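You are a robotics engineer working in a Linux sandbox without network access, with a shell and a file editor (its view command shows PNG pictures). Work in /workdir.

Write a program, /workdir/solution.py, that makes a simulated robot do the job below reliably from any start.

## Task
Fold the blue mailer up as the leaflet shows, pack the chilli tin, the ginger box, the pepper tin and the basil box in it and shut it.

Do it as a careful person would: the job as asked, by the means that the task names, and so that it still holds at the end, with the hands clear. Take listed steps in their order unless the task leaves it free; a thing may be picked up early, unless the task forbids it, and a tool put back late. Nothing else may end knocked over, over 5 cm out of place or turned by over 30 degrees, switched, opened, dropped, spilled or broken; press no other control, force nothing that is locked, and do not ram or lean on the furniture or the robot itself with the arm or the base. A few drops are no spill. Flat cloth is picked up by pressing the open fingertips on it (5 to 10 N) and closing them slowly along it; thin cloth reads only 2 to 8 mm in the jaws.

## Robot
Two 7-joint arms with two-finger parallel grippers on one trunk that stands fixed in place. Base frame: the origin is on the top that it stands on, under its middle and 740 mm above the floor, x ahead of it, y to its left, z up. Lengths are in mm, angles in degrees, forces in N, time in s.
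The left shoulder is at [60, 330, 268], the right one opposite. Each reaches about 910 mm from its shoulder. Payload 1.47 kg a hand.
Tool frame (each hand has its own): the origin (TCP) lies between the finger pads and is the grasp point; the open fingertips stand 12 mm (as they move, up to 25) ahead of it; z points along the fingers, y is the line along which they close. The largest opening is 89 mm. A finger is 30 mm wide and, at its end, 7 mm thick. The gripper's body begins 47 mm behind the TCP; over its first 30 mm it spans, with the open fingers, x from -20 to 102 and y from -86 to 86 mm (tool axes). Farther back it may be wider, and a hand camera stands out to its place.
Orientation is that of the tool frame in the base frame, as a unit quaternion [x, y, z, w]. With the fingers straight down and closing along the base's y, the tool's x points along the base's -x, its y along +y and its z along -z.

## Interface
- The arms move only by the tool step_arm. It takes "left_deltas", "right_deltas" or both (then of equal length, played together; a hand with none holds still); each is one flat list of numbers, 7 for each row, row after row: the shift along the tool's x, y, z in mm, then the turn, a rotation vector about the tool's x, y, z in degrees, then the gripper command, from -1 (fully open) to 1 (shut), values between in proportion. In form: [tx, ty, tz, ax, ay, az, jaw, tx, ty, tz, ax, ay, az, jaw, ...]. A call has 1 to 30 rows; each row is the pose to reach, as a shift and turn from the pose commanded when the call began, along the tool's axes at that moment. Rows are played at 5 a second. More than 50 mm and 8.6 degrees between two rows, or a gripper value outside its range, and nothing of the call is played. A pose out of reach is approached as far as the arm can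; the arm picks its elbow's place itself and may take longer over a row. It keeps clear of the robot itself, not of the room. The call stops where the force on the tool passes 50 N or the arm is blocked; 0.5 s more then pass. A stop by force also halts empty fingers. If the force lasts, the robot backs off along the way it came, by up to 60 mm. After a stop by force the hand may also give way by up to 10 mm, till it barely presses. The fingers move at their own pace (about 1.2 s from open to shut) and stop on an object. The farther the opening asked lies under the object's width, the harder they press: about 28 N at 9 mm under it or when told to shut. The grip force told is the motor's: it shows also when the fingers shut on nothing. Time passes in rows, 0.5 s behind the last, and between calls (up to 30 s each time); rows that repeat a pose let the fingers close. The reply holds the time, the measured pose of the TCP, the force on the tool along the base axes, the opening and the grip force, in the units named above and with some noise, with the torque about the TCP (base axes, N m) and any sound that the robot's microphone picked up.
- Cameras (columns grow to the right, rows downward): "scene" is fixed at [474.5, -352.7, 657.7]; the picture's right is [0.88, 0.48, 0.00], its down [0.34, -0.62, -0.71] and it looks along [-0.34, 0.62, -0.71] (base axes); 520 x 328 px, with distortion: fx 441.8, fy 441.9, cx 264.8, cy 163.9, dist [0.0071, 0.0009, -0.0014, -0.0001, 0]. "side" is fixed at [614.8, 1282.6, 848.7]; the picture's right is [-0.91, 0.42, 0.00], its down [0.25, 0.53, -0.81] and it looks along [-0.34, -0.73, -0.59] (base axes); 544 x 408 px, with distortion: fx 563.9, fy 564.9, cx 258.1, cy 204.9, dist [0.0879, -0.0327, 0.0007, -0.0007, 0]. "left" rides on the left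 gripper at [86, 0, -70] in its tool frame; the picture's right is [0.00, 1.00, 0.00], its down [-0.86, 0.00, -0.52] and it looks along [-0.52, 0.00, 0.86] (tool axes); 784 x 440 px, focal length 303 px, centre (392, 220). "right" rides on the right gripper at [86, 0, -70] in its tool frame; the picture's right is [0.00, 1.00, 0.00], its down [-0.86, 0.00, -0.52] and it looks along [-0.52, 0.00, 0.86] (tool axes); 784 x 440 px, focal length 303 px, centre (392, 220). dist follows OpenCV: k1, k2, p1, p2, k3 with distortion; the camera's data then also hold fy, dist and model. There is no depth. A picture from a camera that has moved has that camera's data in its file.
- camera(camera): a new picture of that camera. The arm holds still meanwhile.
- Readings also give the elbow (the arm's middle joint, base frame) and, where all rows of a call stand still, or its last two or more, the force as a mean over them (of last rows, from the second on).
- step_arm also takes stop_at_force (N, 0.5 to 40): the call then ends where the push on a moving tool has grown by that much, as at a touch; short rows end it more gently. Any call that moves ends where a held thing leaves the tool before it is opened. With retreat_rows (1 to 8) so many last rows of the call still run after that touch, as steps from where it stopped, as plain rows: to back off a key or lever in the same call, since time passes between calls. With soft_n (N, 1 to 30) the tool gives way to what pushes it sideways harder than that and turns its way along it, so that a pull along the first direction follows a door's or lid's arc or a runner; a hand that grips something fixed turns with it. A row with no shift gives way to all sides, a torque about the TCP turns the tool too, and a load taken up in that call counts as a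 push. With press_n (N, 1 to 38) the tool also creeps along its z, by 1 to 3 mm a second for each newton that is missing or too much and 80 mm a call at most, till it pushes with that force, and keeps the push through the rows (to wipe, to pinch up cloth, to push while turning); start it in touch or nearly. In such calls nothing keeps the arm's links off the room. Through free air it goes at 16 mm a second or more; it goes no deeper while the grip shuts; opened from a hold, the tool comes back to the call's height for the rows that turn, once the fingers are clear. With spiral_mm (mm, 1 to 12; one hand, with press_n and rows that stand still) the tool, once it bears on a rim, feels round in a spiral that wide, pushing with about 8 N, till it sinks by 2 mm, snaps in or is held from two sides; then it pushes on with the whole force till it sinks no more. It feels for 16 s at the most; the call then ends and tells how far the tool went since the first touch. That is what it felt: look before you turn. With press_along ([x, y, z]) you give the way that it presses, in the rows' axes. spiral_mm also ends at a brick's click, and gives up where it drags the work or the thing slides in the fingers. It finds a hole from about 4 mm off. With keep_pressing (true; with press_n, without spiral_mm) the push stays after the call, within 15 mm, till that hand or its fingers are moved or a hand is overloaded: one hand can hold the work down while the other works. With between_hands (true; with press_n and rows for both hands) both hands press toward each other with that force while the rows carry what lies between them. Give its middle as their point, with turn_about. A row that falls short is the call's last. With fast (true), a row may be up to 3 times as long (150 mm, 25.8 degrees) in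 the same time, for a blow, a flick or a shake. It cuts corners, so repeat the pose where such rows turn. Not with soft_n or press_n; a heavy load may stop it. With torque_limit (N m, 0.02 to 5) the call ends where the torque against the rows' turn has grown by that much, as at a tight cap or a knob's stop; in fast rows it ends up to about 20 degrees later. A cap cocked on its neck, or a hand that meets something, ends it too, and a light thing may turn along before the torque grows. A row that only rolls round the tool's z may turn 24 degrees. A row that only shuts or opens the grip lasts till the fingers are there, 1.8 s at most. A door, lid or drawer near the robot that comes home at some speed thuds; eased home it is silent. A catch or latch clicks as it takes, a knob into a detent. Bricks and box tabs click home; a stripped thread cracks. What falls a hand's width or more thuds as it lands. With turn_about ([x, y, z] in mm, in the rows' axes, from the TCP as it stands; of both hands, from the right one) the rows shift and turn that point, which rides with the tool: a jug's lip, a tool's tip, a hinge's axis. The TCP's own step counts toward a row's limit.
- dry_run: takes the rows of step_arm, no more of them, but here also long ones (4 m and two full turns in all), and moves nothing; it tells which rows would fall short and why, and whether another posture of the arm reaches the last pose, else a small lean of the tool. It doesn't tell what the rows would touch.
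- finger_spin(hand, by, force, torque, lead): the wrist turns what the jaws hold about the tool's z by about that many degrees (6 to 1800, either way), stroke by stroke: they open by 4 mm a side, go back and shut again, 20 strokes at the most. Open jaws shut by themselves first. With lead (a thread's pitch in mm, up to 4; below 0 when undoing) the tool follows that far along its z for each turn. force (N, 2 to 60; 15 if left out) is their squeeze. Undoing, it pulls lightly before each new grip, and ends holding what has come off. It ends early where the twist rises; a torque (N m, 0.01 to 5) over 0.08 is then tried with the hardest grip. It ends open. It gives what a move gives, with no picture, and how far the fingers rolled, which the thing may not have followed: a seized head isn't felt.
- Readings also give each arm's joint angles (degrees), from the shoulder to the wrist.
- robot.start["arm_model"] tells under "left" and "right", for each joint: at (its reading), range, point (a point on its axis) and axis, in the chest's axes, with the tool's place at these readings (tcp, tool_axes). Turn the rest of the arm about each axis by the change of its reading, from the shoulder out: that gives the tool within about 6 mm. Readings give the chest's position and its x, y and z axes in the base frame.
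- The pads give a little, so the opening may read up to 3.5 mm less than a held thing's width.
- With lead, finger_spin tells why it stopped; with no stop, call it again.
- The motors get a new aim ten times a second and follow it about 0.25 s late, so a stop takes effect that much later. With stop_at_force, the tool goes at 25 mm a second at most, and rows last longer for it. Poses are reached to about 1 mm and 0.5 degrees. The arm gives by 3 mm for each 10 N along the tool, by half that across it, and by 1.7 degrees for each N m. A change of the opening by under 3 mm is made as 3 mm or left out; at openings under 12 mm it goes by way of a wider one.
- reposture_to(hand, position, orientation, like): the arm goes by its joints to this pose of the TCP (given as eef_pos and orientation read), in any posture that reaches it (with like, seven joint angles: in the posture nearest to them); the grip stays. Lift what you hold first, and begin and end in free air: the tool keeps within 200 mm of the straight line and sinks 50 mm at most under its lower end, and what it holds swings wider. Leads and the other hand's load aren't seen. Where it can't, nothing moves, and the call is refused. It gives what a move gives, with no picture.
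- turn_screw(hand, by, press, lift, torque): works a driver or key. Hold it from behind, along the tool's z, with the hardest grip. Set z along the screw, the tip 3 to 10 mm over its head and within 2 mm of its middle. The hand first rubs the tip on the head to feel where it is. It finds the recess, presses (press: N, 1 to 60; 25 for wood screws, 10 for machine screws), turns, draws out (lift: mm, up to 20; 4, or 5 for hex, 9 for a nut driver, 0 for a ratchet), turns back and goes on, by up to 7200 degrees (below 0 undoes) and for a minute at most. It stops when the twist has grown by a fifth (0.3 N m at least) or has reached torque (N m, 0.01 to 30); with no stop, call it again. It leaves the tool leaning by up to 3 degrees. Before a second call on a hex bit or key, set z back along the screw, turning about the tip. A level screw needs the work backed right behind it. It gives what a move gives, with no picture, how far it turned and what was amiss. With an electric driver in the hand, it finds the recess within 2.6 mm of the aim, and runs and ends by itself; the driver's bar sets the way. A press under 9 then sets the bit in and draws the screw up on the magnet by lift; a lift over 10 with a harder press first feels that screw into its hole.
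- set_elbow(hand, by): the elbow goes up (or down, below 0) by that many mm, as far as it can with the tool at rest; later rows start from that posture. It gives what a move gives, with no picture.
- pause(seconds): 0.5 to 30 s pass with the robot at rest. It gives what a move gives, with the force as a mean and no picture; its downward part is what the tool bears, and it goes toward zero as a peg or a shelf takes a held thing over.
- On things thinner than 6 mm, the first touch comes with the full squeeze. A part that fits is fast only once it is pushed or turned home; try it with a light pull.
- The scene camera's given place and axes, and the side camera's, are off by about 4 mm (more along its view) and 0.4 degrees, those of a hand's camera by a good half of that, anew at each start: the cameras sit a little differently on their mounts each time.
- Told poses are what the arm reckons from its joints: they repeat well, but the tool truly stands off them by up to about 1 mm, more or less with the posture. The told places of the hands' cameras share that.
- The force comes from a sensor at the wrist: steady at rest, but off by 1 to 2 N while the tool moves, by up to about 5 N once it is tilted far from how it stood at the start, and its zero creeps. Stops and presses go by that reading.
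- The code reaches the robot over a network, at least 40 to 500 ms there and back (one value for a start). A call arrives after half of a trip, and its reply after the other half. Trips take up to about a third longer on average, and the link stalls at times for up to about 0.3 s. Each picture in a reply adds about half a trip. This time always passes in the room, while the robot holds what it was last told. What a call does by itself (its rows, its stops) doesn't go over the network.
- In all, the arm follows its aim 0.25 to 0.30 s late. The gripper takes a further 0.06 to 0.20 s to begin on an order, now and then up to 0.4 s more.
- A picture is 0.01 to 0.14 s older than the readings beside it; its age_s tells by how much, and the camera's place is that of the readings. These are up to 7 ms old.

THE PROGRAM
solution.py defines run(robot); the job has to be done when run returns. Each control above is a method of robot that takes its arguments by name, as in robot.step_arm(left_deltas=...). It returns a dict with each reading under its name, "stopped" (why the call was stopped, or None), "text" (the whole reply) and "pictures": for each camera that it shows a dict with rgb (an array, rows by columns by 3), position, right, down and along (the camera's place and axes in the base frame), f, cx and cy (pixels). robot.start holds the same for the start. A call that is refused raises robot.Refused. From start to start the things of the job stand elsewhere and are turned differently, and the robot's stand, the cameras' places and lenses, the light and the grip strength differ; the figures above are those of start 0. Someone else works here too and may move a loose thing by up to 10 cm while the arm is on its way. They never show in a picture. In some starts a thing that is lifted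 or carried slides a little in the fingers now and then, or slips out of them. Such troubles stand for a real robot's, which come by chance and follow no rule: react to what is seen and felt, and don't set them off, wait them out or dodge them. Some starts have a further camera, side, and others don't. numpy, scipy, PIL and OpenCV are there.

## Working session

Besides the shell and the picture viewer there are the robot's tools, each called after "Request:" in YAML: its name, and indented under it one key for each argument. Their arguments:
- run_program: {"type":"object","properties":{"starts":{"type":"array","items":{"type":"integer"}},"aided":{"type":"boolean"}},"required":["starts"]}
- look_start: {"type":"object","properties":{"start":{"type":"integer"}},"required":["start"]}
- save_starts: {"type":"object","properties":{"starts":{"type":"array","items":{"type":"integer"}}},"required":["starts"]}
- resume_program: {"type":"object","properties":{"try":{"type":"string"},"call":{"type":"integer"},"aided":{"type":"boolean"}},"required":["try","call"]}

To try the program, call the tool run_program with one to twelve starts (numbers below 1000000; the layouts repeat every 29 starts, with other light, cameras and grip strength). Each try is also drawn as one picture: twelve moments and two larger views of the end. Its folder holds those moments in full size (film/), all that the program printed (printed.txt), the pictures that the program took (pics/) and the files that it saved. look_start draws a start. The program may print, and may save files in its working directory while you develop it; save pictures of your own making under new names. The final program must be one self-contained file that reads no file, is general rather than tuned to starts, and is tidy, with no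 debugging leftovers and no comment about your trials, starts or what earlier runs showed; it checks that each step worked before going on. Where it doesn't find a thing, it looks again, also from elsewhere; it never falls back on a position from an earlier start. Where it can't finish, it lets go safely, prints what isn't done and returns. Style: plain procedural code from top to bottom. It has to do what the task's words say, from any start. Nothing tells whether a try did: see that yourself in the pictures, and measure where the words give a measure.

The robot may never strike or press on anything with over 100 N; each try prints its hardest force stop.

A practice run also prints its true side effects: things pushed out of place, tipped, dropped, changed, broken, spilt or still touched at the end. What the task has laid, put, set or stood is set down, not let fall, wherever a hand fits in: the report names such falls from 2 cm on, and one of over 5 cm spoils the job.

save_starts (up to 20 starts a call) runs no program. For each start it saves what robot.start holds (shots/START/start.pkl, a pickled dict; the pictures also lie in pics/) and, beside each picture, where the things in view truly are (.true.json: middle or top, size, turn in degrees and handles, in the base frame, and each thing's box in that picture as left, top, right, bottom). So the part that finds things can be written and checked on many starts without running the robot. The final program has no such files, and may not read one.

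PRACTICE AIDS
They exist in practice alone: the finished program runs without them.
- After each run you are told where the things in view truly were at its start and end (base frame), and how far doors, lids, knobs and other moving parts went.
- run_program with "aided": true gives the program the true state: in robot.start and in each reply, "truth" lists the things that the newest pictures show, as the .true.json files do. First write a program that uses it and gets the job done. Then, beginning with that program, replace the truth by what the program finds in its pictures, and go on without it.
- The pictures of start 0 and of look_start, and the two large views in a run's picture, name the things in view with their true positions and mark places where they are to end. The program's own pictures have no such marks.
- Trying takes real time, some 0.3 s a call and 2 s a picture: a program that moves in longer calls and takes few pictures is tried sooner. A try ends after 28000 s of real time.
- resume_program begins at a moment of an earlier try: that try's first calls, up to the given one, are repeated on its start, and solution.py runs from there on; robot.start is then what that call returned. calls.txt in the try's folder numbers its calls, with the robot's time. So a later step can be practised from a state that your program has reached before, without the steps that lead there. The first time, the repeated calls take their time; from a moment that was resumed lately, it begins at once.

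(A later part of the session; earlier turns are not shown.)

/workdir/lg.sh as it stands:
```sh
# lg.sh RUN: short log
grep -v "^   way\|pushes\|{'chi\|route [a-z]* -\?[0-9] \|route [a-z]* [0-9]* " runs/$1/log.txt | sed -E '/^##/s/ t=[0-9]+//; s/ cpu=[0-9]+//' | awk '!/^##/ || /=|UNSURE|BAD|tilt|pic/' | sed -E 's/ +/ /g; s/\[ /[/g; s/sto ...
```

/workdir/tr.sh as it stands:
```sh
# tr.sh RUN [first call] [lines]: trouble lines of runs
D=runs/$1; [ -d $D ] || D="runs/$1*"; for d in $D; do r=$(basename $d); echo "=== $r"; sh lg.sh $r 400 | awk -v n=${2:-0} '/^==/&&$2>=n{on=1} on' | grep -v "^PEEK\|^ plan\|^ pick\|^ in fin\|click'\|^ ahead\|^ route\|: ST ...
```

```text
truly, at the start (base frame, mm): blue mailer middle [258.0, 160.0, 2.0], turned 91.0 degrees; chilli tin middle [232.0, 535.0, 15.0], turned 63.0 degrees; blue mailer inside top [254.0, 160.0, 3.0], turned 91.0 degrees; ginger box middle [161.0, 572.0, 15.0], turned 63.0 degrees; pepper tin middle [89.0, 608.0, 15.0], turned 63.0 degrees; basil box middle [18.0, 644.0, 15.0], turned 63.0 degrees; blue mailer left front ear middle [351.0, 33.0, 2.0], turned to -0.0 degrees (shut 90.0, open 0.0); blue mailer front wall middle [351.0, 161.0, 2.0], turned to 0.0 degrees (shut 90.0, open 0.0); blue mailer left outer wall middle [260.0, 25.0, 2.0], turned to 0.0 degrees (shut 90.0, open 0.0); blue mailer left wall top middle [260.0, -10.0, 2.0], turned to 0.0 degrees (shut 90.0, open 0.0); blue mailer left inner wall middle [260.0, -44.0, 2.0], turned to 0.0 degrees (shut 90.0, open 0.0); blue mailer right front ear middle [349.0, 288.0, 2.0], turned to -0.0 degrees (shut 90.0, open 0.0); green napkin middle [203.0, 836.0, 18.0], its own corners [[233.0, 820.0, 1.0], [243.0, 941.0, 10.0], [107.0, 831.0, 51.0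], [133.0, 759.0, 1.0]], 30% lying open; white parts tray middle [125.0, 590.0, 6.0], turned 63.0 degrees; blue checked towel middle [-76.0, 843.0, 16.0], its own corners [[58.0, 832.0, 1.0], [13.0, 906.0, 5.0], [-216.0, 831.0, 3.0], [-114.0, 706.0, 1.0]], 30% lying open; blue mailer left back ear middle [168.0, 31.0, 2.0], turned to 0.0 degrees (shut 90.0, open 0.0)
truly, at the end (base frame, mm): blue mailer left wall top middle [340.0, 131.0, 65.0], turned to 84.5 degrees (shut 90.0, open 0.0); blue mailer right wall top middle [333.0, -69.0, 64.0], turned to 93.9 degrees (shut 90.0, open 0.0); blue mailer lid middle [337.0, 31.0, 62.0], turned to 91.3 degrees (shut 90.0, open 0.0); blue mailer left lid wing middle [340.0, 123.0, 39.0], turned to 89.1 degrees (shut 90.0, open 0.0); blue mailer left inner wall middle [340.0, 127.0, 34.0], turned to 94.8 degrees (shut 90.0, open 0.0); blue mailer right lid wing middle [334.0, -62.0, 39.0], turned to 88.0 degrees (shut 90.0, open 0.0); blue mailer left outer wall middle [340.0, 134.0, 33.0], turned to 89.6 degrees (shut 90.0, open 0.0); blue mailer right outer wall middle [333.0, -73.0, 33.0], turned to 89.6 degrees (shut 90.0, open 0.0); blue mailer right inner wall middle [333.0, -66.0, 33.0], turned to 86.4 degrees (shut 90.0, open 0.0); blue mailer back wall middle [398.0, 29.0, 33.0], turned to 90.9 degrees (shut 90.0, open 0.0); blue mailer tuck flap middle [278.0, 33.0, 32.0], turned to 88.3 degrees (shut 90.0, open 0.0); blue mailer front wall middle [275.0, 33.0, 33.0], turned to 89.4 degrees (shut 90.0, open 0.0)
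truly, parts that move: blue mailer left front ear turns from 90 (shut) to 0 (open) degrees: -0 at the start, -12.5 to 154.2 on the way, 89.5 at the end; blue mailer front wall turns from 90 (shut) to 0 (open) degrees: 0 at the start, 0 to 140.9 on the way, 89.4 at the end; blue mailer left outer wall turns from 90 (shut) to 0 (open) degrees: 0 at the start, 0 to 90.4 on the way, 89.6 at the end; blue mailer left wall top turns from 90 (shut) to 0 (open) degrees: 0 at the start, -0.3 to 85 on the way, 84.5 at the end; blue mailer left inner wall turns from 90 (shut) to 0 (open) degrees: 0 at the start, 0 to 112 on the way, 94.8 at the end; blue mailer right front ear turns from 90 (shut) to 0 (open) degrees: -0 at the start, -12.5 to 155.7 on the way, 89.6 at the end; blue mailer left back ear turns from 90 (shut) to 0 (open) degrees: 0 at the start, -4.3 to 144.7 on the way, 89.5 at the end; blue mailer right outer wall turns from 90 (shut) to 0 (open) degrees: 0 at the start, -0.8 to 90.4 on the way, 89.6 at the end

start 999983: the program ran to its end; ended at 1425 s after 879 calls; force stops 0; side effects: none; picture: runs/078_start999983/film.png
truly, at the start (base frame, mm): blue mailer middle [229.0, 147.0, 2.0], turned 108.0 degrees; chilli tin middle [225.0, 520.0, 15.0], turned 89.0 degrees; blue mailer inside top [225.0, 146.0, 3.0], turned 108.0 degrees; ginger box middle [145.0, 522.0, 15.0], turned 89.0 degrees; pepper tin middle [65.0, 524.0, 15.0], turned 89.0 degrees; basil box middle [-15.0, 526.0, 15.0], turned 89.0 degrees; blue mailer left front ear middle [355.0, 53.0, 2.0], turned to -0.0 degrees (shut 90.0, open 0.0); green napkin middle [153.0, 786.0, 18.0], its own corners [[183.0, 770.0, 1.0], [193.0, 891.0, 10.0], [57.0,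 781.0, 51.0], [83.0, 709.0, 1.0]], 30% lying open; blue mailer left wall top middle [281.0, -15.0, 2.0], turned to 0.0 degrees (shut 90.0, open 0.0); blue mailer left inner wall middle [291.0, -48.0, 2.0], turned to 0.0 degrees (shut 90.0, open 0.0); blue mailer left outer wall middle [270.0, 18.0, 2.0], turned to 0.0 degrees (shut 90.0, open 0.0); blue mailer front wall middle [318.0, 175.0, 2.0], turned to 0.0 degrees (shut 90.0, open 0.0); blue checked towel middle [-126.0, 793.0, 16.0], its own corners [[8.0, 782.0, 1.0], [-37.0, 856.0, 5.0], [-266.0, 781.0, 3.0], [-164.0, 656.0, 1.0]], 30% lying open; white parts tray middle [105.0, 523.0, 6.0], turned 89.0 degrees; blue mailer left back ear middle [181.0, -2.0, 2.0], turned to 0.0 degrees (shut 90.0, open 0.0); blue mailer right front ear middle [278.0, 296.0, 2.0], turned to -0.0 degrees (shut 90.0, open 0.0)
truly, at the end (base frame, mm): blue mailer left wall top middle [340.0, 64.0, 65.0], turned to 79.9 degrees (shut 90.0, open 0.0); blue mailer left lid wing middle [332.0, 64.0, 39.0], turned to 89.1 degrees (shut 90.0, open 0.0); blue mailer left inner wall middle [336.0, 64.0, 35.0], turned to 99.4 degrees (shut 90.0, open 0.0); blue mailer left outer wall middle [343.0, 63.0, 33.0], turned to 89.6 degrees (shut 90.0, open 0.0); blue mailer lid middle [240.0, 69.0, 62.0], turned to 91.2 degrees (shut 90.0, open 0.0); blue mailer front wall middle [244.0, 132.0, 33.0], turned to 89.4 degrees (shut 90.0, open 0.0); blue mailer tuck flap middle [244.0, 128.0, 32.0], turned to 88.3 degrees (shut 90.0, open 0.0); blue mailer back wall middle [236.0, 9.0, 33.0], turned to 91.0 degrees (shut 90.0, open 0.0); blue mailer right wall top middle [140.0, 76.0, 65.0], turned to 81.0 degrees (shut 90.0, open 0.0);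 blue mailer right inner wall middle [144.0, 76.0, 35.0], turned to 98.3 degrees (shut 90.0, open 0.0); blue mailer right outer wall middle [137.0, 76.0, 33.0], turned to 89.6 degrees (shut 90.0, open 0.0)
truly, parts that move: blue mailer left front ear turns from 90 (shut) to 0 (open) degrees: -0 at the start, -15.9 to 150.6 on the way, 89.6 at the end; blue mailer left wall top turns from 90 (shut) to 0 (open) degrees: 0 at the start, -0.3 to 80.4 on the way, 79.9 at the end; blue mailer left inner wall turns from 90 (shut) to 0 (open) degrees: 0 at the start, 0 to 111.8 on the way, 99.4 at the end; blue mailer left outer wall turns from 90 (shut) to 0 (open) degrees: 0 at the start, -0.8 to 90.4 on the way, 89.6 at the end; blue mailer front wall turns from 90 (shut) to 0 (open) degrees: 0 at the start, 0 to 142.2 on the way, 89.4 at the end; blue mailer left back ear turns from 90 (shut) to 0 (open) degrees: 0 at the start, -4.1 to 143.3 on the way, 89.5 at the end; blue mailer right front ear turns from 90 (shut) to 0 (open) degrees: -0 at the start, -15.9 to 153.1 on the way, 89.6 at the end; blue mailer right outer wall turns from 90 (shut) to 0 (open) degrees: 0 at the start, -0.7 to 90.4 on the way, 89.6 at the end

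start 301: the program ran to its end; ended at 403 s after 262 calls; force stops 0; side effects: none; picture: runs/078_start301/film.png
truly, at the start (base frame, mm): blue mailer middle [111.0, -209.0, 2.0], turned -46.0 degrees; chilli tin middle [291.0, -513.0, 15.0], turned -57.0 degrees; blue mailer inside top [114.0, -206.0, 3.0], turned -46.0 degrees; ginger box middle [358.0, -469.0, 15.0], turned -57.0 degrees; pepper tin middle [425.0, -425.0, 15.0], turned -57.0 degrees; basil box middle [492.0, -382.0, 15.0], turned -57.0 degrees; mailer leaflet middle [442.0, 63.0, 133.0], turned -52.0 degrees; white parts tray middle [391.0, -447.0, 6.0], turned -57.0 degrees; blue mailer tuck flap middle [307.0, -20.0, 2.0], turned to -0.0 degrees (shut 90.0, open 0.0); blue mailer right lid wing middle [324.0, -163.0, 2.0], turned to 0.0 degrees (shut 90.0, open 0.0); blue mailer lid middle [244.0, -81.0, 2.0], turned to -0.0 degrees (shut 90.0, open 0.0); blue mailer right inner wall middle [253.0, -356.0, 2.0], turned to 0.0 degrees (shut 90.0, open 0.0); green napkin middle [589.0, -664.0, 18.0], its own corners [[556.0, -674.0, 1.0], [635.0, -767.0, 10.0], [653.0, -592.0, 51.0], [585.0, -560.0, 1.0]], 30% lying open; blue mailer right wall top middle [229.0, -331.0, 2.0], turned to 0.0 degrees (shut 90.0, open 0.0); blue mailer right back ear middle [265.0, -237.0, 2.0], turned to 0.0 degrees (shut 90.0, open 0.0); blue mailer left lid wing middle [164.0, 3.0, 2.0], turned to 0.0 degrees (shut 90.0, open 0.0)
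truly, at the end (base frame, mm): blue mailer middle [64.0, -112.0, 2.0], turned 31.0 degrees; chilli tin middle [291.0, -513.0, 15.0], turned -57.0 degrees; blue mailer inside top [62.0, -109.0, 3.0], turned 31.0 degrees; ginger box middle [358.0, -469.0, 15.0], turned -57.0 degrees; pepper tin middle [425.0, -425.0, 15.0], turned -57.0 degrees; basil box middle [492.0, -382.0, 15.0], turned -57.0 degrees; mailer leaflet middle [442.0, 63.0, 133.0], turned -52.0 degrees; blue mailer right front ear middle [220.0, -126.0, 2.0], turned to 0.0 degrees (shut 90.0, open 0.0); blue mailer right inner wall middle [240.0, -8.0, 2.0], turned to -0.0 degrees (shut 90.0, open 0.0); blue mailer right wall top middle [210.0, -26.0, 2.0], turned to 0.0 degrees (shut 90.0, open 0.0); blue mailer right outer wall middle [180.0, -44.0, 2.0], turned to -0.0 degrees (shut 90.0, open 0.0); blue mailer front wall middle [111.0, -192.0, 2.0], turned to -0.0 degrees (shut 90.0, open 0.0); blue mailer right back ear middle [127.0, 32.0, 2.0], turned to 0.0 degrees (shut 90.0, open 0.0); white parts tray middle [391.0, -447.0, 6.0], turned -57.0 degrees; blue mailer back wall middle [17.0, -32.0, 2.0], turned to 0.0 degrees (shut 90.0, open 0.0); blue mailer right lid wing middle [69.0, 106.0, 2.0], turned to 0.0 degrees (shut 90.0, open 0.0)
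truly, parts that move: blue mailer tuck flap turns from 90 (shut) to 0 (open) degrees: -0 at the start, -0 to -0 on the way, -0 at the end; blue mailer right lid wing turns from 90 (shut) to 0 (open) degrees: 0 at the start, 0 to 0 on the way, 0 at the end; blue mailer lid turns from 90 (shut) to 0 (open) degrees: -0 at the start, -0 to -0 on the way, 0 at the end; blue mailer right inner wall turns from 90 (shut) to 0 (open) degrees: 0 at the start, 0 to 0 on the way, -0 at the end; blue mailer right wall top turns from 90 (shut) to 0 (open) degrees: 0 at the start, 0 to 0 on the way, 0 at the end; blue mailer right back ear turns from 90 (shut) to 0 (open) degrees: 0 at the start, 0 to 0 on the way, 0 at the end; blue mailer left lid wing turns from 90 (shut) to 0 (open) degrees: 0 at the start, 0 to 0 on the way, 0 at the end; blue mailer right outer wall turns from 90 (shut) to 0 (open) degrees: 0 at the start, 0 to 0 on the way, -0 at the end

start 318: the program ran to its end; ended at 468 s after 314 calls; force stops 0; side effects: none; picture: runs/078_start318/film.png
truly, at the start (base frame, mm): blue mailer middle [149.0, -129.0, 2.0], turned -75.0 degrees; chilli tin middle [160.0, -551.0, 15.0], turned -69.0 degrees; blue mailer inside top [152.0, -128.0, 3.0], turned -75.0 degrees; ginger box middle [235.0, -522.0, 15.0], turned -69.0 degrees; pepper tin middle [309.0, -493.0, 15.0], turned -69.0 degrees; basil box middle [384.0, -464.0, 15.0], turned -69.0 degrees; green napkin middle [147.0, -786.0, 18.0], its own corners [[117.0, -770.0, 1.0], [107.0, -891.0, 10.0], [243.0, -781.0, 51.0], [217.0, -709.0, 1.0]], 30% lying open; mailer leaflet middle [543.0, -31.0, 133.0], turned -69.0 degrees; blue mailer tuck flap middle [412.0, -61.0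, 2.0], turned to -0.0 degrees (shut 90.0, open 0.0); blue mailer lid middle [327.0, -83.0, 2.0], turned to -0.0 degrees (shut 90.0, open 0.0); blue mailer left lid wing middle [299.0, 29.0, 2.0], turned to 0.0 degrees (shut 90.0, open 0.0); white parts tray middle [272.0, -507.0, 6.0], turned -69.0 degrees; blue mailer right lid wing middle [357.0, -194.0, 2.0], turned to 0.0 degrees (shut 90.0, open 0.0); blue mailer back wall middle [239.0, -106.0, 2.0], turned to -0.0 degrees (shut 90.0, open 0.0); blue mailer left back ear middle [205.0, 17.0, 2.0], turned to 0.0 degrees (shut 90.0, open 0.0); blue checked towel middle [427.0, -793.0, 16.0], its own corners [[292.0, -782.0, 1.0], [337.0, -856.0, 5.0], [566.0, -781.0, 3.0], [464.0, -656.0, 1.0]], 30% lying open
truly, at the end (base frame, mm): blue mailer middle [89.0, -99.0, 2.0], turned 26.0 degrees; chilli tin middle [160.0, -551.0, 15.0], turned -69.0 degrees; blue mailer inside top [88.0, -96.0, 3.0], turned 26.0 degrees; ginger box middle [235.0, -522.0, 15.0], turned -69.0 degrees; pepper tin middle [309.0, -493.0, 15.0], turned -69.0 degrees; basil box middle [384.0, -464.0, 15.0], turned -69.0 degrees; blue mailer right inner wall middle [272.0, -9.0, 2.0], turned to 0.0 degrees (shut 90.0, open 0.0); blue mailer right wall top middle [242.0, -24.0, 2.0], turned to -0.0 degrees (shut 90.0, open 0.0); blue mailer right outer wall middle [210.0, -39.0, 2.0], turned to 0.0 degrees (shut 90.0, open 0.0); blue mailer right front ear middle [244.0, -125.0, 2.0], turned to 0.0 degrees (shut 90.0, open 0.0); mailer leaflet middle [543.0, -31.0, 133.0], turned -69.0 degrees; blue mailer right back ear middle [163.0, 40.0, 2.0], turned to 0.0 degrees (shut 90.0, open 0.0); blue mailer front wall middle [130.0, -182.0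, 2.0], turned to 0.0 degrees (shut 90.0, open 0.0); blue mailer right lid wing middle [111.0, 118.0, 2.0], turned to -0.0 degrees (shut 90.0, open 0.0); blue mailer back wall middle [48.0, -16.0, 2.0], turned to -0.0 degrees (shut 90.0, open 0.0); blue mailer lid middle [8.0, 66.0, 2.0], turned to 0.0 degrees (shut 90.0, open 0.0)
truly, parts that move: blue mailer tuck flap turns from 90 (shut) to 0 (open) degrees: -0 at the start, -0 to -0 on the way, -0 at the end; blue mailer lid turns from 90 (shut) to 0 (open) degrees: -0 at the start, -0 to -0 on the way, 0 at the end; blue mailer left lid wing turns from 90 (shut) to 0 (open) degrees: 0 at the start, 0 to 0 on the way, 0 at the end; blue mailer right lid wing turns from 90 (shut) to 0 (open) degrees: 0 at the start, 0 to 0 on the way, -0 at the end; blue mailer back wall turns from 90 (shut) to 0 (open) degrees: -0 at the start, -0 to -0 on the way, -0 at the end; blue mailer left back ear turns from 90 (shut) to 0 (open) degrees: 0 at the start, 0 to 0 on the way, 0 at the end; blue mailer right back ear turns from 90 (shut) to 0 (open) degrees: 0 at the start, 0 to 0 on the way, 0 at the end; blue mailer right outer wall turns from 90 (shut) to 0 (open) degrees: 0 at the start, 0 to 0 on the way, 0 at the end

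start 305: the program ran to its end; ended at 1293 s after 677 calls; force stops 0; side effects: parcel left inner is still touched; picture: runs/078_start305/film.png
truly, at the start (base frame, mm): blue mailer middle [226.0, -252.0, 2.0], turned 83.0 degrees; chilli tin middle [42.0, 168.0, 15.0], turned -91.0 degrees; blue mailer inside top [222.0, -252.0, 3.0], turned 83.0 degrees; ginger box middle [122.0, 167.0, 15.0], turned -91.0 degrees; pepper tin middle [202.0, 165.0, 15.0], turned -91.0 degrees; basil box middle [282.0, 164.0, 15.0], turned -91.0 degrees; blue mailer front wall middle [318.0, -264.0, 2.0], turned to 0.0 degrees (shut 90.0, open 0.0); blue mailer right front ear middle [333.0, -137.0, 2.0], turned to -0.0 degrees (shut 90.0, open 0.0); blue mailer right outer wall middle [243.0, -118.0, 2.0], turned to 0.0 degrees (shut 90.0, open 0.0); blue mailer left front ear middle [301.0, -390.0, 2.0], turned to -0.0 degrees (shut 90.0, open 0.0); blue mailer right wall top middle [247.0, -84.0, 2.0], turned to 0.0 degrees (shut 90.0, open 0.0); blue mailer right inner wall middle [252.0, -50.0, 2.0], turned to 0.0 degrees (shut 90.0, open 0.0); blue mailer left outer wall middle [209.0, -386.0, 2.0], turned to 0.0 degrees (shut 90.0, open 0.0); blue mailer back wall middle [133.0, -240.0, 2.0], turned to -0.0 degrees (shut 90.0, open 0.0); white parts tray middle [162.0, 166.0, 6.0], turned -91.0 degrees; blue mailer right back ear middle [151.0, -114.0, 2.0], turned to 0.0 degrees (shut 90.0, open 0.0)
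truly, at the end (base frame, mm): blue mailer middle [227.0, -29.0, 2.0], turned -179.0 degrees; chilli tin middle [25.0, 176.0, 15.0], turned -90.0 degrees; blue mailer inside top [227.0, -33.0, 3.0], turned -179.0 degrees; ginger box middle [105.0, 176.0, 15.0], turned -90.0 degrees; pepper tin middle [185.0, 175.0, 15.0], turned -91.0 degrees; basil box middle [265.0, 174.0, 15.0], turned -91.0 degrees; blue mailer left front ear middle [328.0, 11.0, 36.0], turned to 86.6 degrees (shut 90.0, open 0.0); blue mailer left inner wall middle [341.0, -28.0, 66.0], turned to 77.2 degrees (shut 90.0, open 0.0); blue mailer front wall middle [226.0, 38.0, 32.0], turned to 80.9 degrees (shut 90.0, open 0.0); blue mailer left wall top middle [371.0, -27.0, 53.0], turned to 35.9 degrees (shut 90.0, open 0.0); blue mailer left outer wall middle [350.0, -27.0, 26.0], turned to 50.0 degrees (shut 90.0, open 0.0); blue mailer left lid wing middle [343.0, -123.0, 121.0], turned to -1.4 degrees (shut 90.0, open 0.0); blue mailer left back ear middle [331.0, -71.0, 38.0], turned to 81.2 degrees (shut 90.0, open 0.0); blue mailer back wall middle [227.0, -99.0, 32.0], turned to 74.8 degrees (shut 90.0, open 0.0); blue mailer tuck flap middle [228.0, -147.0, 204.0], turned to 0.7 degrees (shut 90.0, open 0.0); blue mailer lid middle [228.0, -123.0, 120.0], turned to -0.9 degrees (shut 90.0, open 0.0)
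truly, parts that move: blue mailer front wall turns from 90 (shut) to 0 (open) degrees: 0 at the start, 0 to 142.3 on the way, 80.9 at the end; blue mailer right front ear turns from 90 (shut) to 0 (open) degrees: -0 at the start, -16.2 to 151.4 on the way, 84.7 at the end; blue mailer right outer wall turns from 90 (shut) to 0 (open) degrees: 0 at the start, 0 to 1.2 on the way, 0.7 at the end; blue mailer left front ear turns from 90 (shut) to 0 (open) degrees: -0 at the start, -16.2 to 152.2 on the way, 86.6 at the end; blue mailer right wall top turns from 90 (shut) to 0 (open) degrees: 0 at the start, 0 to 1.1 on the way, 1 at the end; blue mailer right inner wall turns from 90 (shut) to 0 (open) degrees: 0 at the start, 0 to 1.1 on the way, 1.1 at the end; blue mailer left outer wall turns from 90 (shut) to 0 (open) degrees: 0 at the start, 0 to 90.4 on the way, 50 at the end; blue mailer back wall turns from 90 (shut) to 0 (open) degrees: -0 at the start, -0 to 137.4 on the way, 74.8 at the end

start 317: the program ran to its end; ended at 894 s after 645 calls; force stops 0; side effects: none; picture: runs/078_start317/film.png
truly, at the start (base frame, mm): blue mailer middle [498.0, -298.0, 2.0], turned 112.0 degrees; chilli tin middle [272.0, 52.0, 15.0], turned 147.0 degrees; blue mailer inside top [494.0, -299.0, 3.0], turned 112.0 degrees; ginger box middle [228.0, -15.0, 15.0], turned 147.0 degrees; pepper tin middle [184.0, -82.0, 15.0], turned 147.0 degrees; basil box middle [140.0, -148.0, 15.0], turned 147.0 degrees; blue mailer right inner wall middle [422.0, -108.0, 2.0], turned to 0.0 degrees (shut 90.0, open 0.0); blue mailer right front ear middle [536.0, -146.0, 2.0], turned to -0.0 degrees (shut 90.0, open 0.0); blue mailer right wall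 top middle [435.0, -140.0, 2.0], turned to 0.0 degrees (shut 90.0, open 0.0); blue mailer right outer wall middle [448.0, -172.0, 2.0], turned to 0.0 degrees (shut 90.0, open 0.0); blue mailer left lid wing middle [368.0, -473.0, 2.0], turned to 0.0 degrees (shut 90.0, open 0.0); blue mailer left back ear middle [459.0, -450.0, 2.0], turned to 0.0 degrees (shut 90.0, open 0.0); mailer leaflet middle [196.0, -623.0, 133.0], turned 131.0 degrees; blue mailer lid middle [326.0, -366.0, 2.0], turned to -0.0 degrees (shut 90.0, open 0.0); blue mailer right back ear middle [365.0, -213.0, 2.0], turned to 0.0 degrees (shut 90.0, open 0.0); blue mailer back wall middle [411.0, -332.0, 2.0], turned to -0.0 degrees (shut 90.0, open 0.0)
truly, at the end (base frame, mm): blue mailer left wall top middle [442.0, -283.0, 65.0], turned to 78.6 degrees (shut 90.0, open 0.0); blue mailer lid middle [417.0, -186.0, 62.0], turned to 91.3 degrees (shut 90.0, open 0.0); blue mailer left lid wing middle [439.0, -276.0, 39.0], turned to 89.1 degrees (shut 90.0, open 0.0); blue mailer left inner wall middle [441.0, -280.0, 35.0], turned to 100.7 degrees (shut 90.0, open 0.0); blue mailer left outer wall middle [443.0, -286.0, 33.0], turned to 89.7 degrees (shut 90.0, open 0.0); blue mailer back wall middle [358.0, -201.0, 33.0], turned to 90.9 degrees (shut 90.0, open 0.0); blue mailer tuck flap middle [474.0, -172.0, 32.0], turned to 88.3 degrees (shut 90.0, open 0.0); blue mailer front wall middle [477.0, -171.0, 33.0], turned to 89.5 degrees (shut 90.0, open 0.0); blue mailer right wall top middle [393.0, -89.0, 65.0], turned to 81.4 degrees (shut 90.0, open 0.0); blue mailer right lid wing middle [394.0, -97.0, 39.0], turned to 89.1 degrees (shut 90.0, open 0.0); blue mailer right inner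 wall middle [394.0, -93.0, 35.0], turned to 97.9 degrees (shut 90.0, open 0.0); blue mailer right outer wall middle [392.0, -86.0, 33.0], turned to 89.6 degrees (shut 90.0, open 0.0); white parts tray middle [206.0, -48.0, 6.0], turned 147.0 degrees; green napkin middle [-24.0, 169.0, 18.0], its own corners [[9.0, 179.0, 1.0], [-69.0, 272.0, 10.0], [-88.0, 97.0, 51.0], [-19.0, 65.0, 1.0]], 30% lying open
truly, parts that move: blue mailer right inner wall turns from 90 (shut) to 0 (open) degrees: 0 at the start, 0 to 109.3 on the way, 97.9 at the end; blue mailer right front ear turns from 90 (shut) to 0 (open) degrees: -0 at the start, -12.3 to 150.2 on the way, 90 at the end; blue mailer right wall top turns from 90 (shut) to 0 (open) degrees: 0 at the start, -0.3 to 81.4 on the way, 81.4 at the end; blue mailer right outer wall turns from 90 (shut) to 0 (open) degrees: 0 at the start, 0 to 90.4 on the way, 89.6 at the end; blue mailer left lid wing turns from 90 (shut) to 0 (open) degrees: 0 at the start, -3.5 to 146.7 on the way, 89.1 at the end; blue mailer left back ear turns from 90 (shut) to 0 (open) degrees: 0 at the start, -1 to 145.6 on the way, 89.6 at the end; blue mailer lid turns from 90 (shut) to 0 (open) degrees: -0 at the start, -2.5 to 91.3 on the way, 91.3 at the end; blue mailer right back ear turns from 90 (shut) to 0 (open) degrees: 0 at the start, -3.6 to 142.8 on the way, 89.5 at the end
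```

```bash
cd /workdir && for s in 219 40404 90417 305; do sh tr.sh 078_start$s | cut -c1-165 | head -16; done; for s in 500001 731245 266310 999983 317; do sh tr.sh 078_start$s | grep -v "^== \|^end\|bring" | cut -c1-150 | head -6; done
```

```text
=== 078_start219
== 488 t=692 pack pepper tin
 #526 t=749 l tip [-28.5 -31.2 42.2] F [1.6 1.2 7.9]  op 20.0 g28 STOP 6 (left) LIMIT at 51 N 
== 718 t=1014 shut_lid 
shut lid: the lid has not stayed shut
== 743 t=1051 shut_lid 1
## 747 see59 s0.8 700/723 BAD front=87/90 back=90/91 lid=77/75 flap=92/101 rfe=90 rbe=90 rw=89/88 ro=92/90 rt=69/92 ri=90 lfe=90 lbe=90 lw=89/89 lo=90/90 lt=84/
shut lid: the lid has not stayed shut
== 776 t=1097 shut_lid 2
## 780 see63 s0.8 700/719 BAD front=87/90 back=90/91 lid=77/75 flap=92/101 rfe=90 rbe=90 rw=89/89 ro=92/90 rt=65/91 ri=90 lfe=90 lbe=90 lw=89/89 lo=90/90 lt=84/
shut lid: the lid has not stayed shut
== 809 t=1142 shut_lid 3
## 813 see67 s0.8 705/725 BAD front=87/90 back=90/91 lid=77/75 flap=92/101 rfe=90 rbe=90 rw=89/89 ro=92/90 rt=62/91 ri=90 lfe=90 lbe=90 lw=89/89 lo=90/90 lt=84/
shut lid: the lid has not stayed shut
== 843 t=1186 shut_lid 4
## 847 see71 s0.8 708/729 BAD front=87/90 back=89/91 lid=78/75 flap=92/100 rfe=90 rbe=90 rw=89/89 ro=92/90 rt=60/91 ri=90 lfe=90 lbe=90 lw=88/89 lo=90/90 lt=84/
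=== 078_start40404
== 265 t=442 fold_ears -1
## 306 see28 [-0.1 -1.6 0.1] s0.5 489/532 BAD/85
fold ears: the left front ear has not stayed in
== 314 t=525 fold_ears 1 -1
## 341 see32 [0.2 -1.4 0.1] s0.5 494/534 BAD/91
fold ears: the left front ear has not stayed in
== 349 t=579 fold_ears 2 -1
## 376 see36 [-0.1 -2.2 0.2] s0.5 486/524 BAD/93
fold ears: the left front ear has not stayed in
== 384 t=633 fold_ears 3 -1
## 388 see37 [-0.1 -1.1 -0.5] s0.7 648/806 BAD front=85/79 back=71 rfe=86/86 rbe=83 ro=43/43 rt=21/15 ri=21/27/93 lbe=81
## 411 see40 [-0.1 -2.5 0.3] s0.6 488/528 BAD/93
fold ears: the left front ear has not stayed in
== 419 t=688 fold_ears 4 -1
## 423 see41 [-0.1 -0.1 -0.4] s0.8 609/742 BAD front=80/79 back=70 rfe=87/86 rbe=83 ro=43/43 rt=20/15 ri=22/27/93 lbe=82
=== 078_start90417
== 68 t=120 crease_back 
crease back: the back wall has stayed flat
== 128 t=221 crease_back 1
## 132 see10 [-0.1 3.7 0.2] tilt 21 front=55/55 back=22/22
## 138 see11 [-0.5 3.9 0.3] tilt 21 
## 147 see12 [0.2 0.7 0.3] s0.9 388/738 UNSURE tilt 12 front=88/78 back=12/22
## 152 see13 [1.3 1.2 0.1] s0.9 338/727 UNSURE tilt 12 front=88/78 back=13/22
## 157 see14 [0.2 0.6 0.3] s0.9 373/728 UNSURE tilt 12 front=88/78 back=13/22
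## 162 see15 [1.4 1.4 0.1] s0.9 334/727 UNSURE tilt 12 front=88/78 back=13/22
crease back: the mailer cannot be made out
== 171 t=299 crease_back 2
## 175 see16 [0.9 4.7 -0.6] s0.6 828/857 BAD tilt 22 front=55/55 back=23/23
## 181 see17 [0.4 4.9 -0.6] s0.6 860/916 BAD tilt 22 
## 190 see18 [0.1 0.3 0.6] s0.8 394/742 UNSURE tilt 12 front=88/78 back=13/23
## 195 see19 [1.3 0.8 0.5] s0.9 340/722 UNSURE tilt 12 front=88/78 back=14/23
=== 078_start305
== 33 t=47 raise_front 
raise front: the right arm fell short
== 435 t=813 roll_first_wall -1
roll first wall: the right arm fell short
== 508 t=946 roll_first_wall 1 -1
roll first wall: the right arm fell short
== 578 t=1081 roll_first_wall 2 -1
roll first wall: the fingers met the top of the front wall
== 596 t=1124 roll_first_wall 3 -1
roll first wall: the right arm fell short
== 665 t=1253 roll_first_wall 4 -1
roll first wall: the fingers met the top of the front wall
FAILED roll first wall
end 677 1292.4 231
=== 078_start500001
=== 078_start731245
 refused right it found no way there; nothing moved [357.9 80.1 -165.1 0. -0.2 100.2] [68.2, 6.6, 17.0, 132.6, -24.0, 42.3, -77.1]
shut lid: the right arm fell short
=== 078_start266310
raise front: the left arm fell short
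## 156 see11 [-0.6 -1.2 -0.5] s1.0 449/609 BAD front=103/78
fold ears: the fingers met the top of the front wall
## 755 see60 [-1.5 -0.3 0.3] s0.7 690/737 BAD lid=83/82 flap=85/96 lt=54/84
=== 078_start999983
raise front: the left arm fell short
raise front: the left arm fell short
pack: the fingers met the pepper tin
=== 078_start317
```

```bash
cd /workdir; ls; ls dev; wc -l dev/*.py; cat tr.sh lg.sh mv.sh
```

```text
__pycache__
b.sh
bad.py
build.py
c4.py
c5.py
dd.sh
dev
dev_bak1
dev_bak2
dev_bak3
dev_bak4
dev_bak5
dev_bak6
dev_bak7
dev_bak8
dev_bak9
dq.sh
ed.py
ev.py
final.py
final_a.py
fs.py
hs.py
l.sh
lg.sh
lint.py
m.py
maps
mv.sh
pics
pk.py
pv.py
remap.py
runs
shots
solution.py
start0
sv.py
t2.py
tab.py
tf.py
tr.py
tr.sh
xr.sh
xt.sh
c1.py
c2.py
c3.py
chk.py
core.py
dbg.py
dbg_old.py
dry.py
e1.py
e2.py
e3.py
e4.py
e5.py
e6.py
e7.py
e8.py
e9.py
end.py
g.py
h.py
k0.py
k1.py
k2.py
lib0.py
m1.py
m10.py
m11.py
m2.py
m3.py
m4.py
m5.py
m6.py
m7.py
m8.py
m9.py
mapview.py
mock.py
ops.py
ops_old.py
ops_v2.py
plan.py
room.py
steps.py
strokes.py
top.py
vis.py
viz.py
x1.py
x2.py
x3.py
x4.py
     6 dev/c1.py
     8 dev/c2.py
    11 dev/c3.py
    95 dev/chk.py
   313 dev/core.py
    83 dev/dbg.py
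    74 dev/dbg_old.py
    32 dev/dry.py
    19 dev/e1.py
    26 dev/e2.py
    15 dev/e3.py
    32 dev/e4.py
    52 dev/e5.py
    43 dev/e6.py
    60 dev/e7.py
    48 dev/e8.py
    30 dev/e9.py
    12 dev/end.py
    11 dev/g.py
    60 dev/h.py
    15 dev/k0.py
    10 dev/k1.py
     8 dev/k2.py
   121 dev/lib0.py
    40 dev/m1.py
    21 dev/m10.py
    16 dev/m11.py
    10 dev/m2.py
    44 dev/m3.py
     9 dev/m4.py
    48 dev/m5.py
    20 dev/m6.py
     4 dev/m7.py
     4 dev/m8.py
     6 dev/m9.py
    15 dev/mapview.py
    28 dev/mock.py
   462 dev/ops.py
   227 dev/ops_old.py
   321 dev/ops_v2.py
   174 dev/plan.py
    88 dev/room.py
   502 dev/steps.py
   211 dev/strokes.py
    12 dev/top.py
   256 dev/vis.py
    24 dev/viz.py
    20 dev/x1.py
    26 dev/x2.py
     5 dev/x3.py
    17 dev/x4.py
  3794 total
# tr.sh RUN [first call] [lines]: trouble lines of runs
D=runs/$1; [ -d $D ] || D="runs/$1*"; for d in $D; do r=$(basename $d); echo "=== $r"; sh lg.sh $r 400 | awk -v n=${2:-0} '/^==/&&$2>=n{on=1} on' | grep -v "^PEEK\|^ plan\|^ pick\|^ in fin\|click'\|^ ahead\|^ route\|: STOP" | awk '/^==/{last=$0; next} /^##/ && !/UNSURE|BAD|tilt/{next} {if(last){print last; last=""} print}' | sed -E 's/; the commanded.*//; s/oF [^]]*\]//; s/the force on the tool passed its limit/LIMIT/; s/the arm was //; s/ op 0.0 g[0-9]+//; s/reach>travel>go/GO/; s/ hand\):/)/; s/ on something outside//' | awk '{k=$3 $4 ($0~/blocked/)} !(k==p && /blocked/){print} {p=k}' | cut -c1-160 | head -${3:-24}; done
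# lg.sh RUN: short log
grep -v "^   way\|pushes\|{'chi\|route [a-z]* -\?[0-9] \|route [a-z]* [0-9]* " runs/$1/log.txt | sed -E '/^##/s/ t=[0-9]+//; s/ cpu=[0-9]+//' | awk '!/^##/ || /=|UNSURE|BAD|tilt|pic/' | sed -E 's/ +/ /g; s/\[ /[/g; s/stopped in row/STOP/; s/\(the readings.*//; s/ [a-z]+=-?[0-3](\/-?[0-3])?\b//g; /^## .* see/s/ \[[^]]*\]//; /^## /{/UNSURE|BAD/!s/ s[0-9.]+( [0-9]+\/[0-9]+)+//}; s/array//; s/\. ?,/,/g' | cut -c1-${2:-170}
# mv.sh RUN from to
awk -v a=$2 -v b=$3 '{n=substr($1,2)+0; if(n>=a&&n<=b) print}' runs/$1/moves.txt | sed -E 's/ \[[ 0-9-]*\]$//; s/reach>travel>go/GO/; s/ +/ /g; s/\[ /[/g; s/stopped in row/STOP/; s/\(the readings.*//' | cut -c1-190
```

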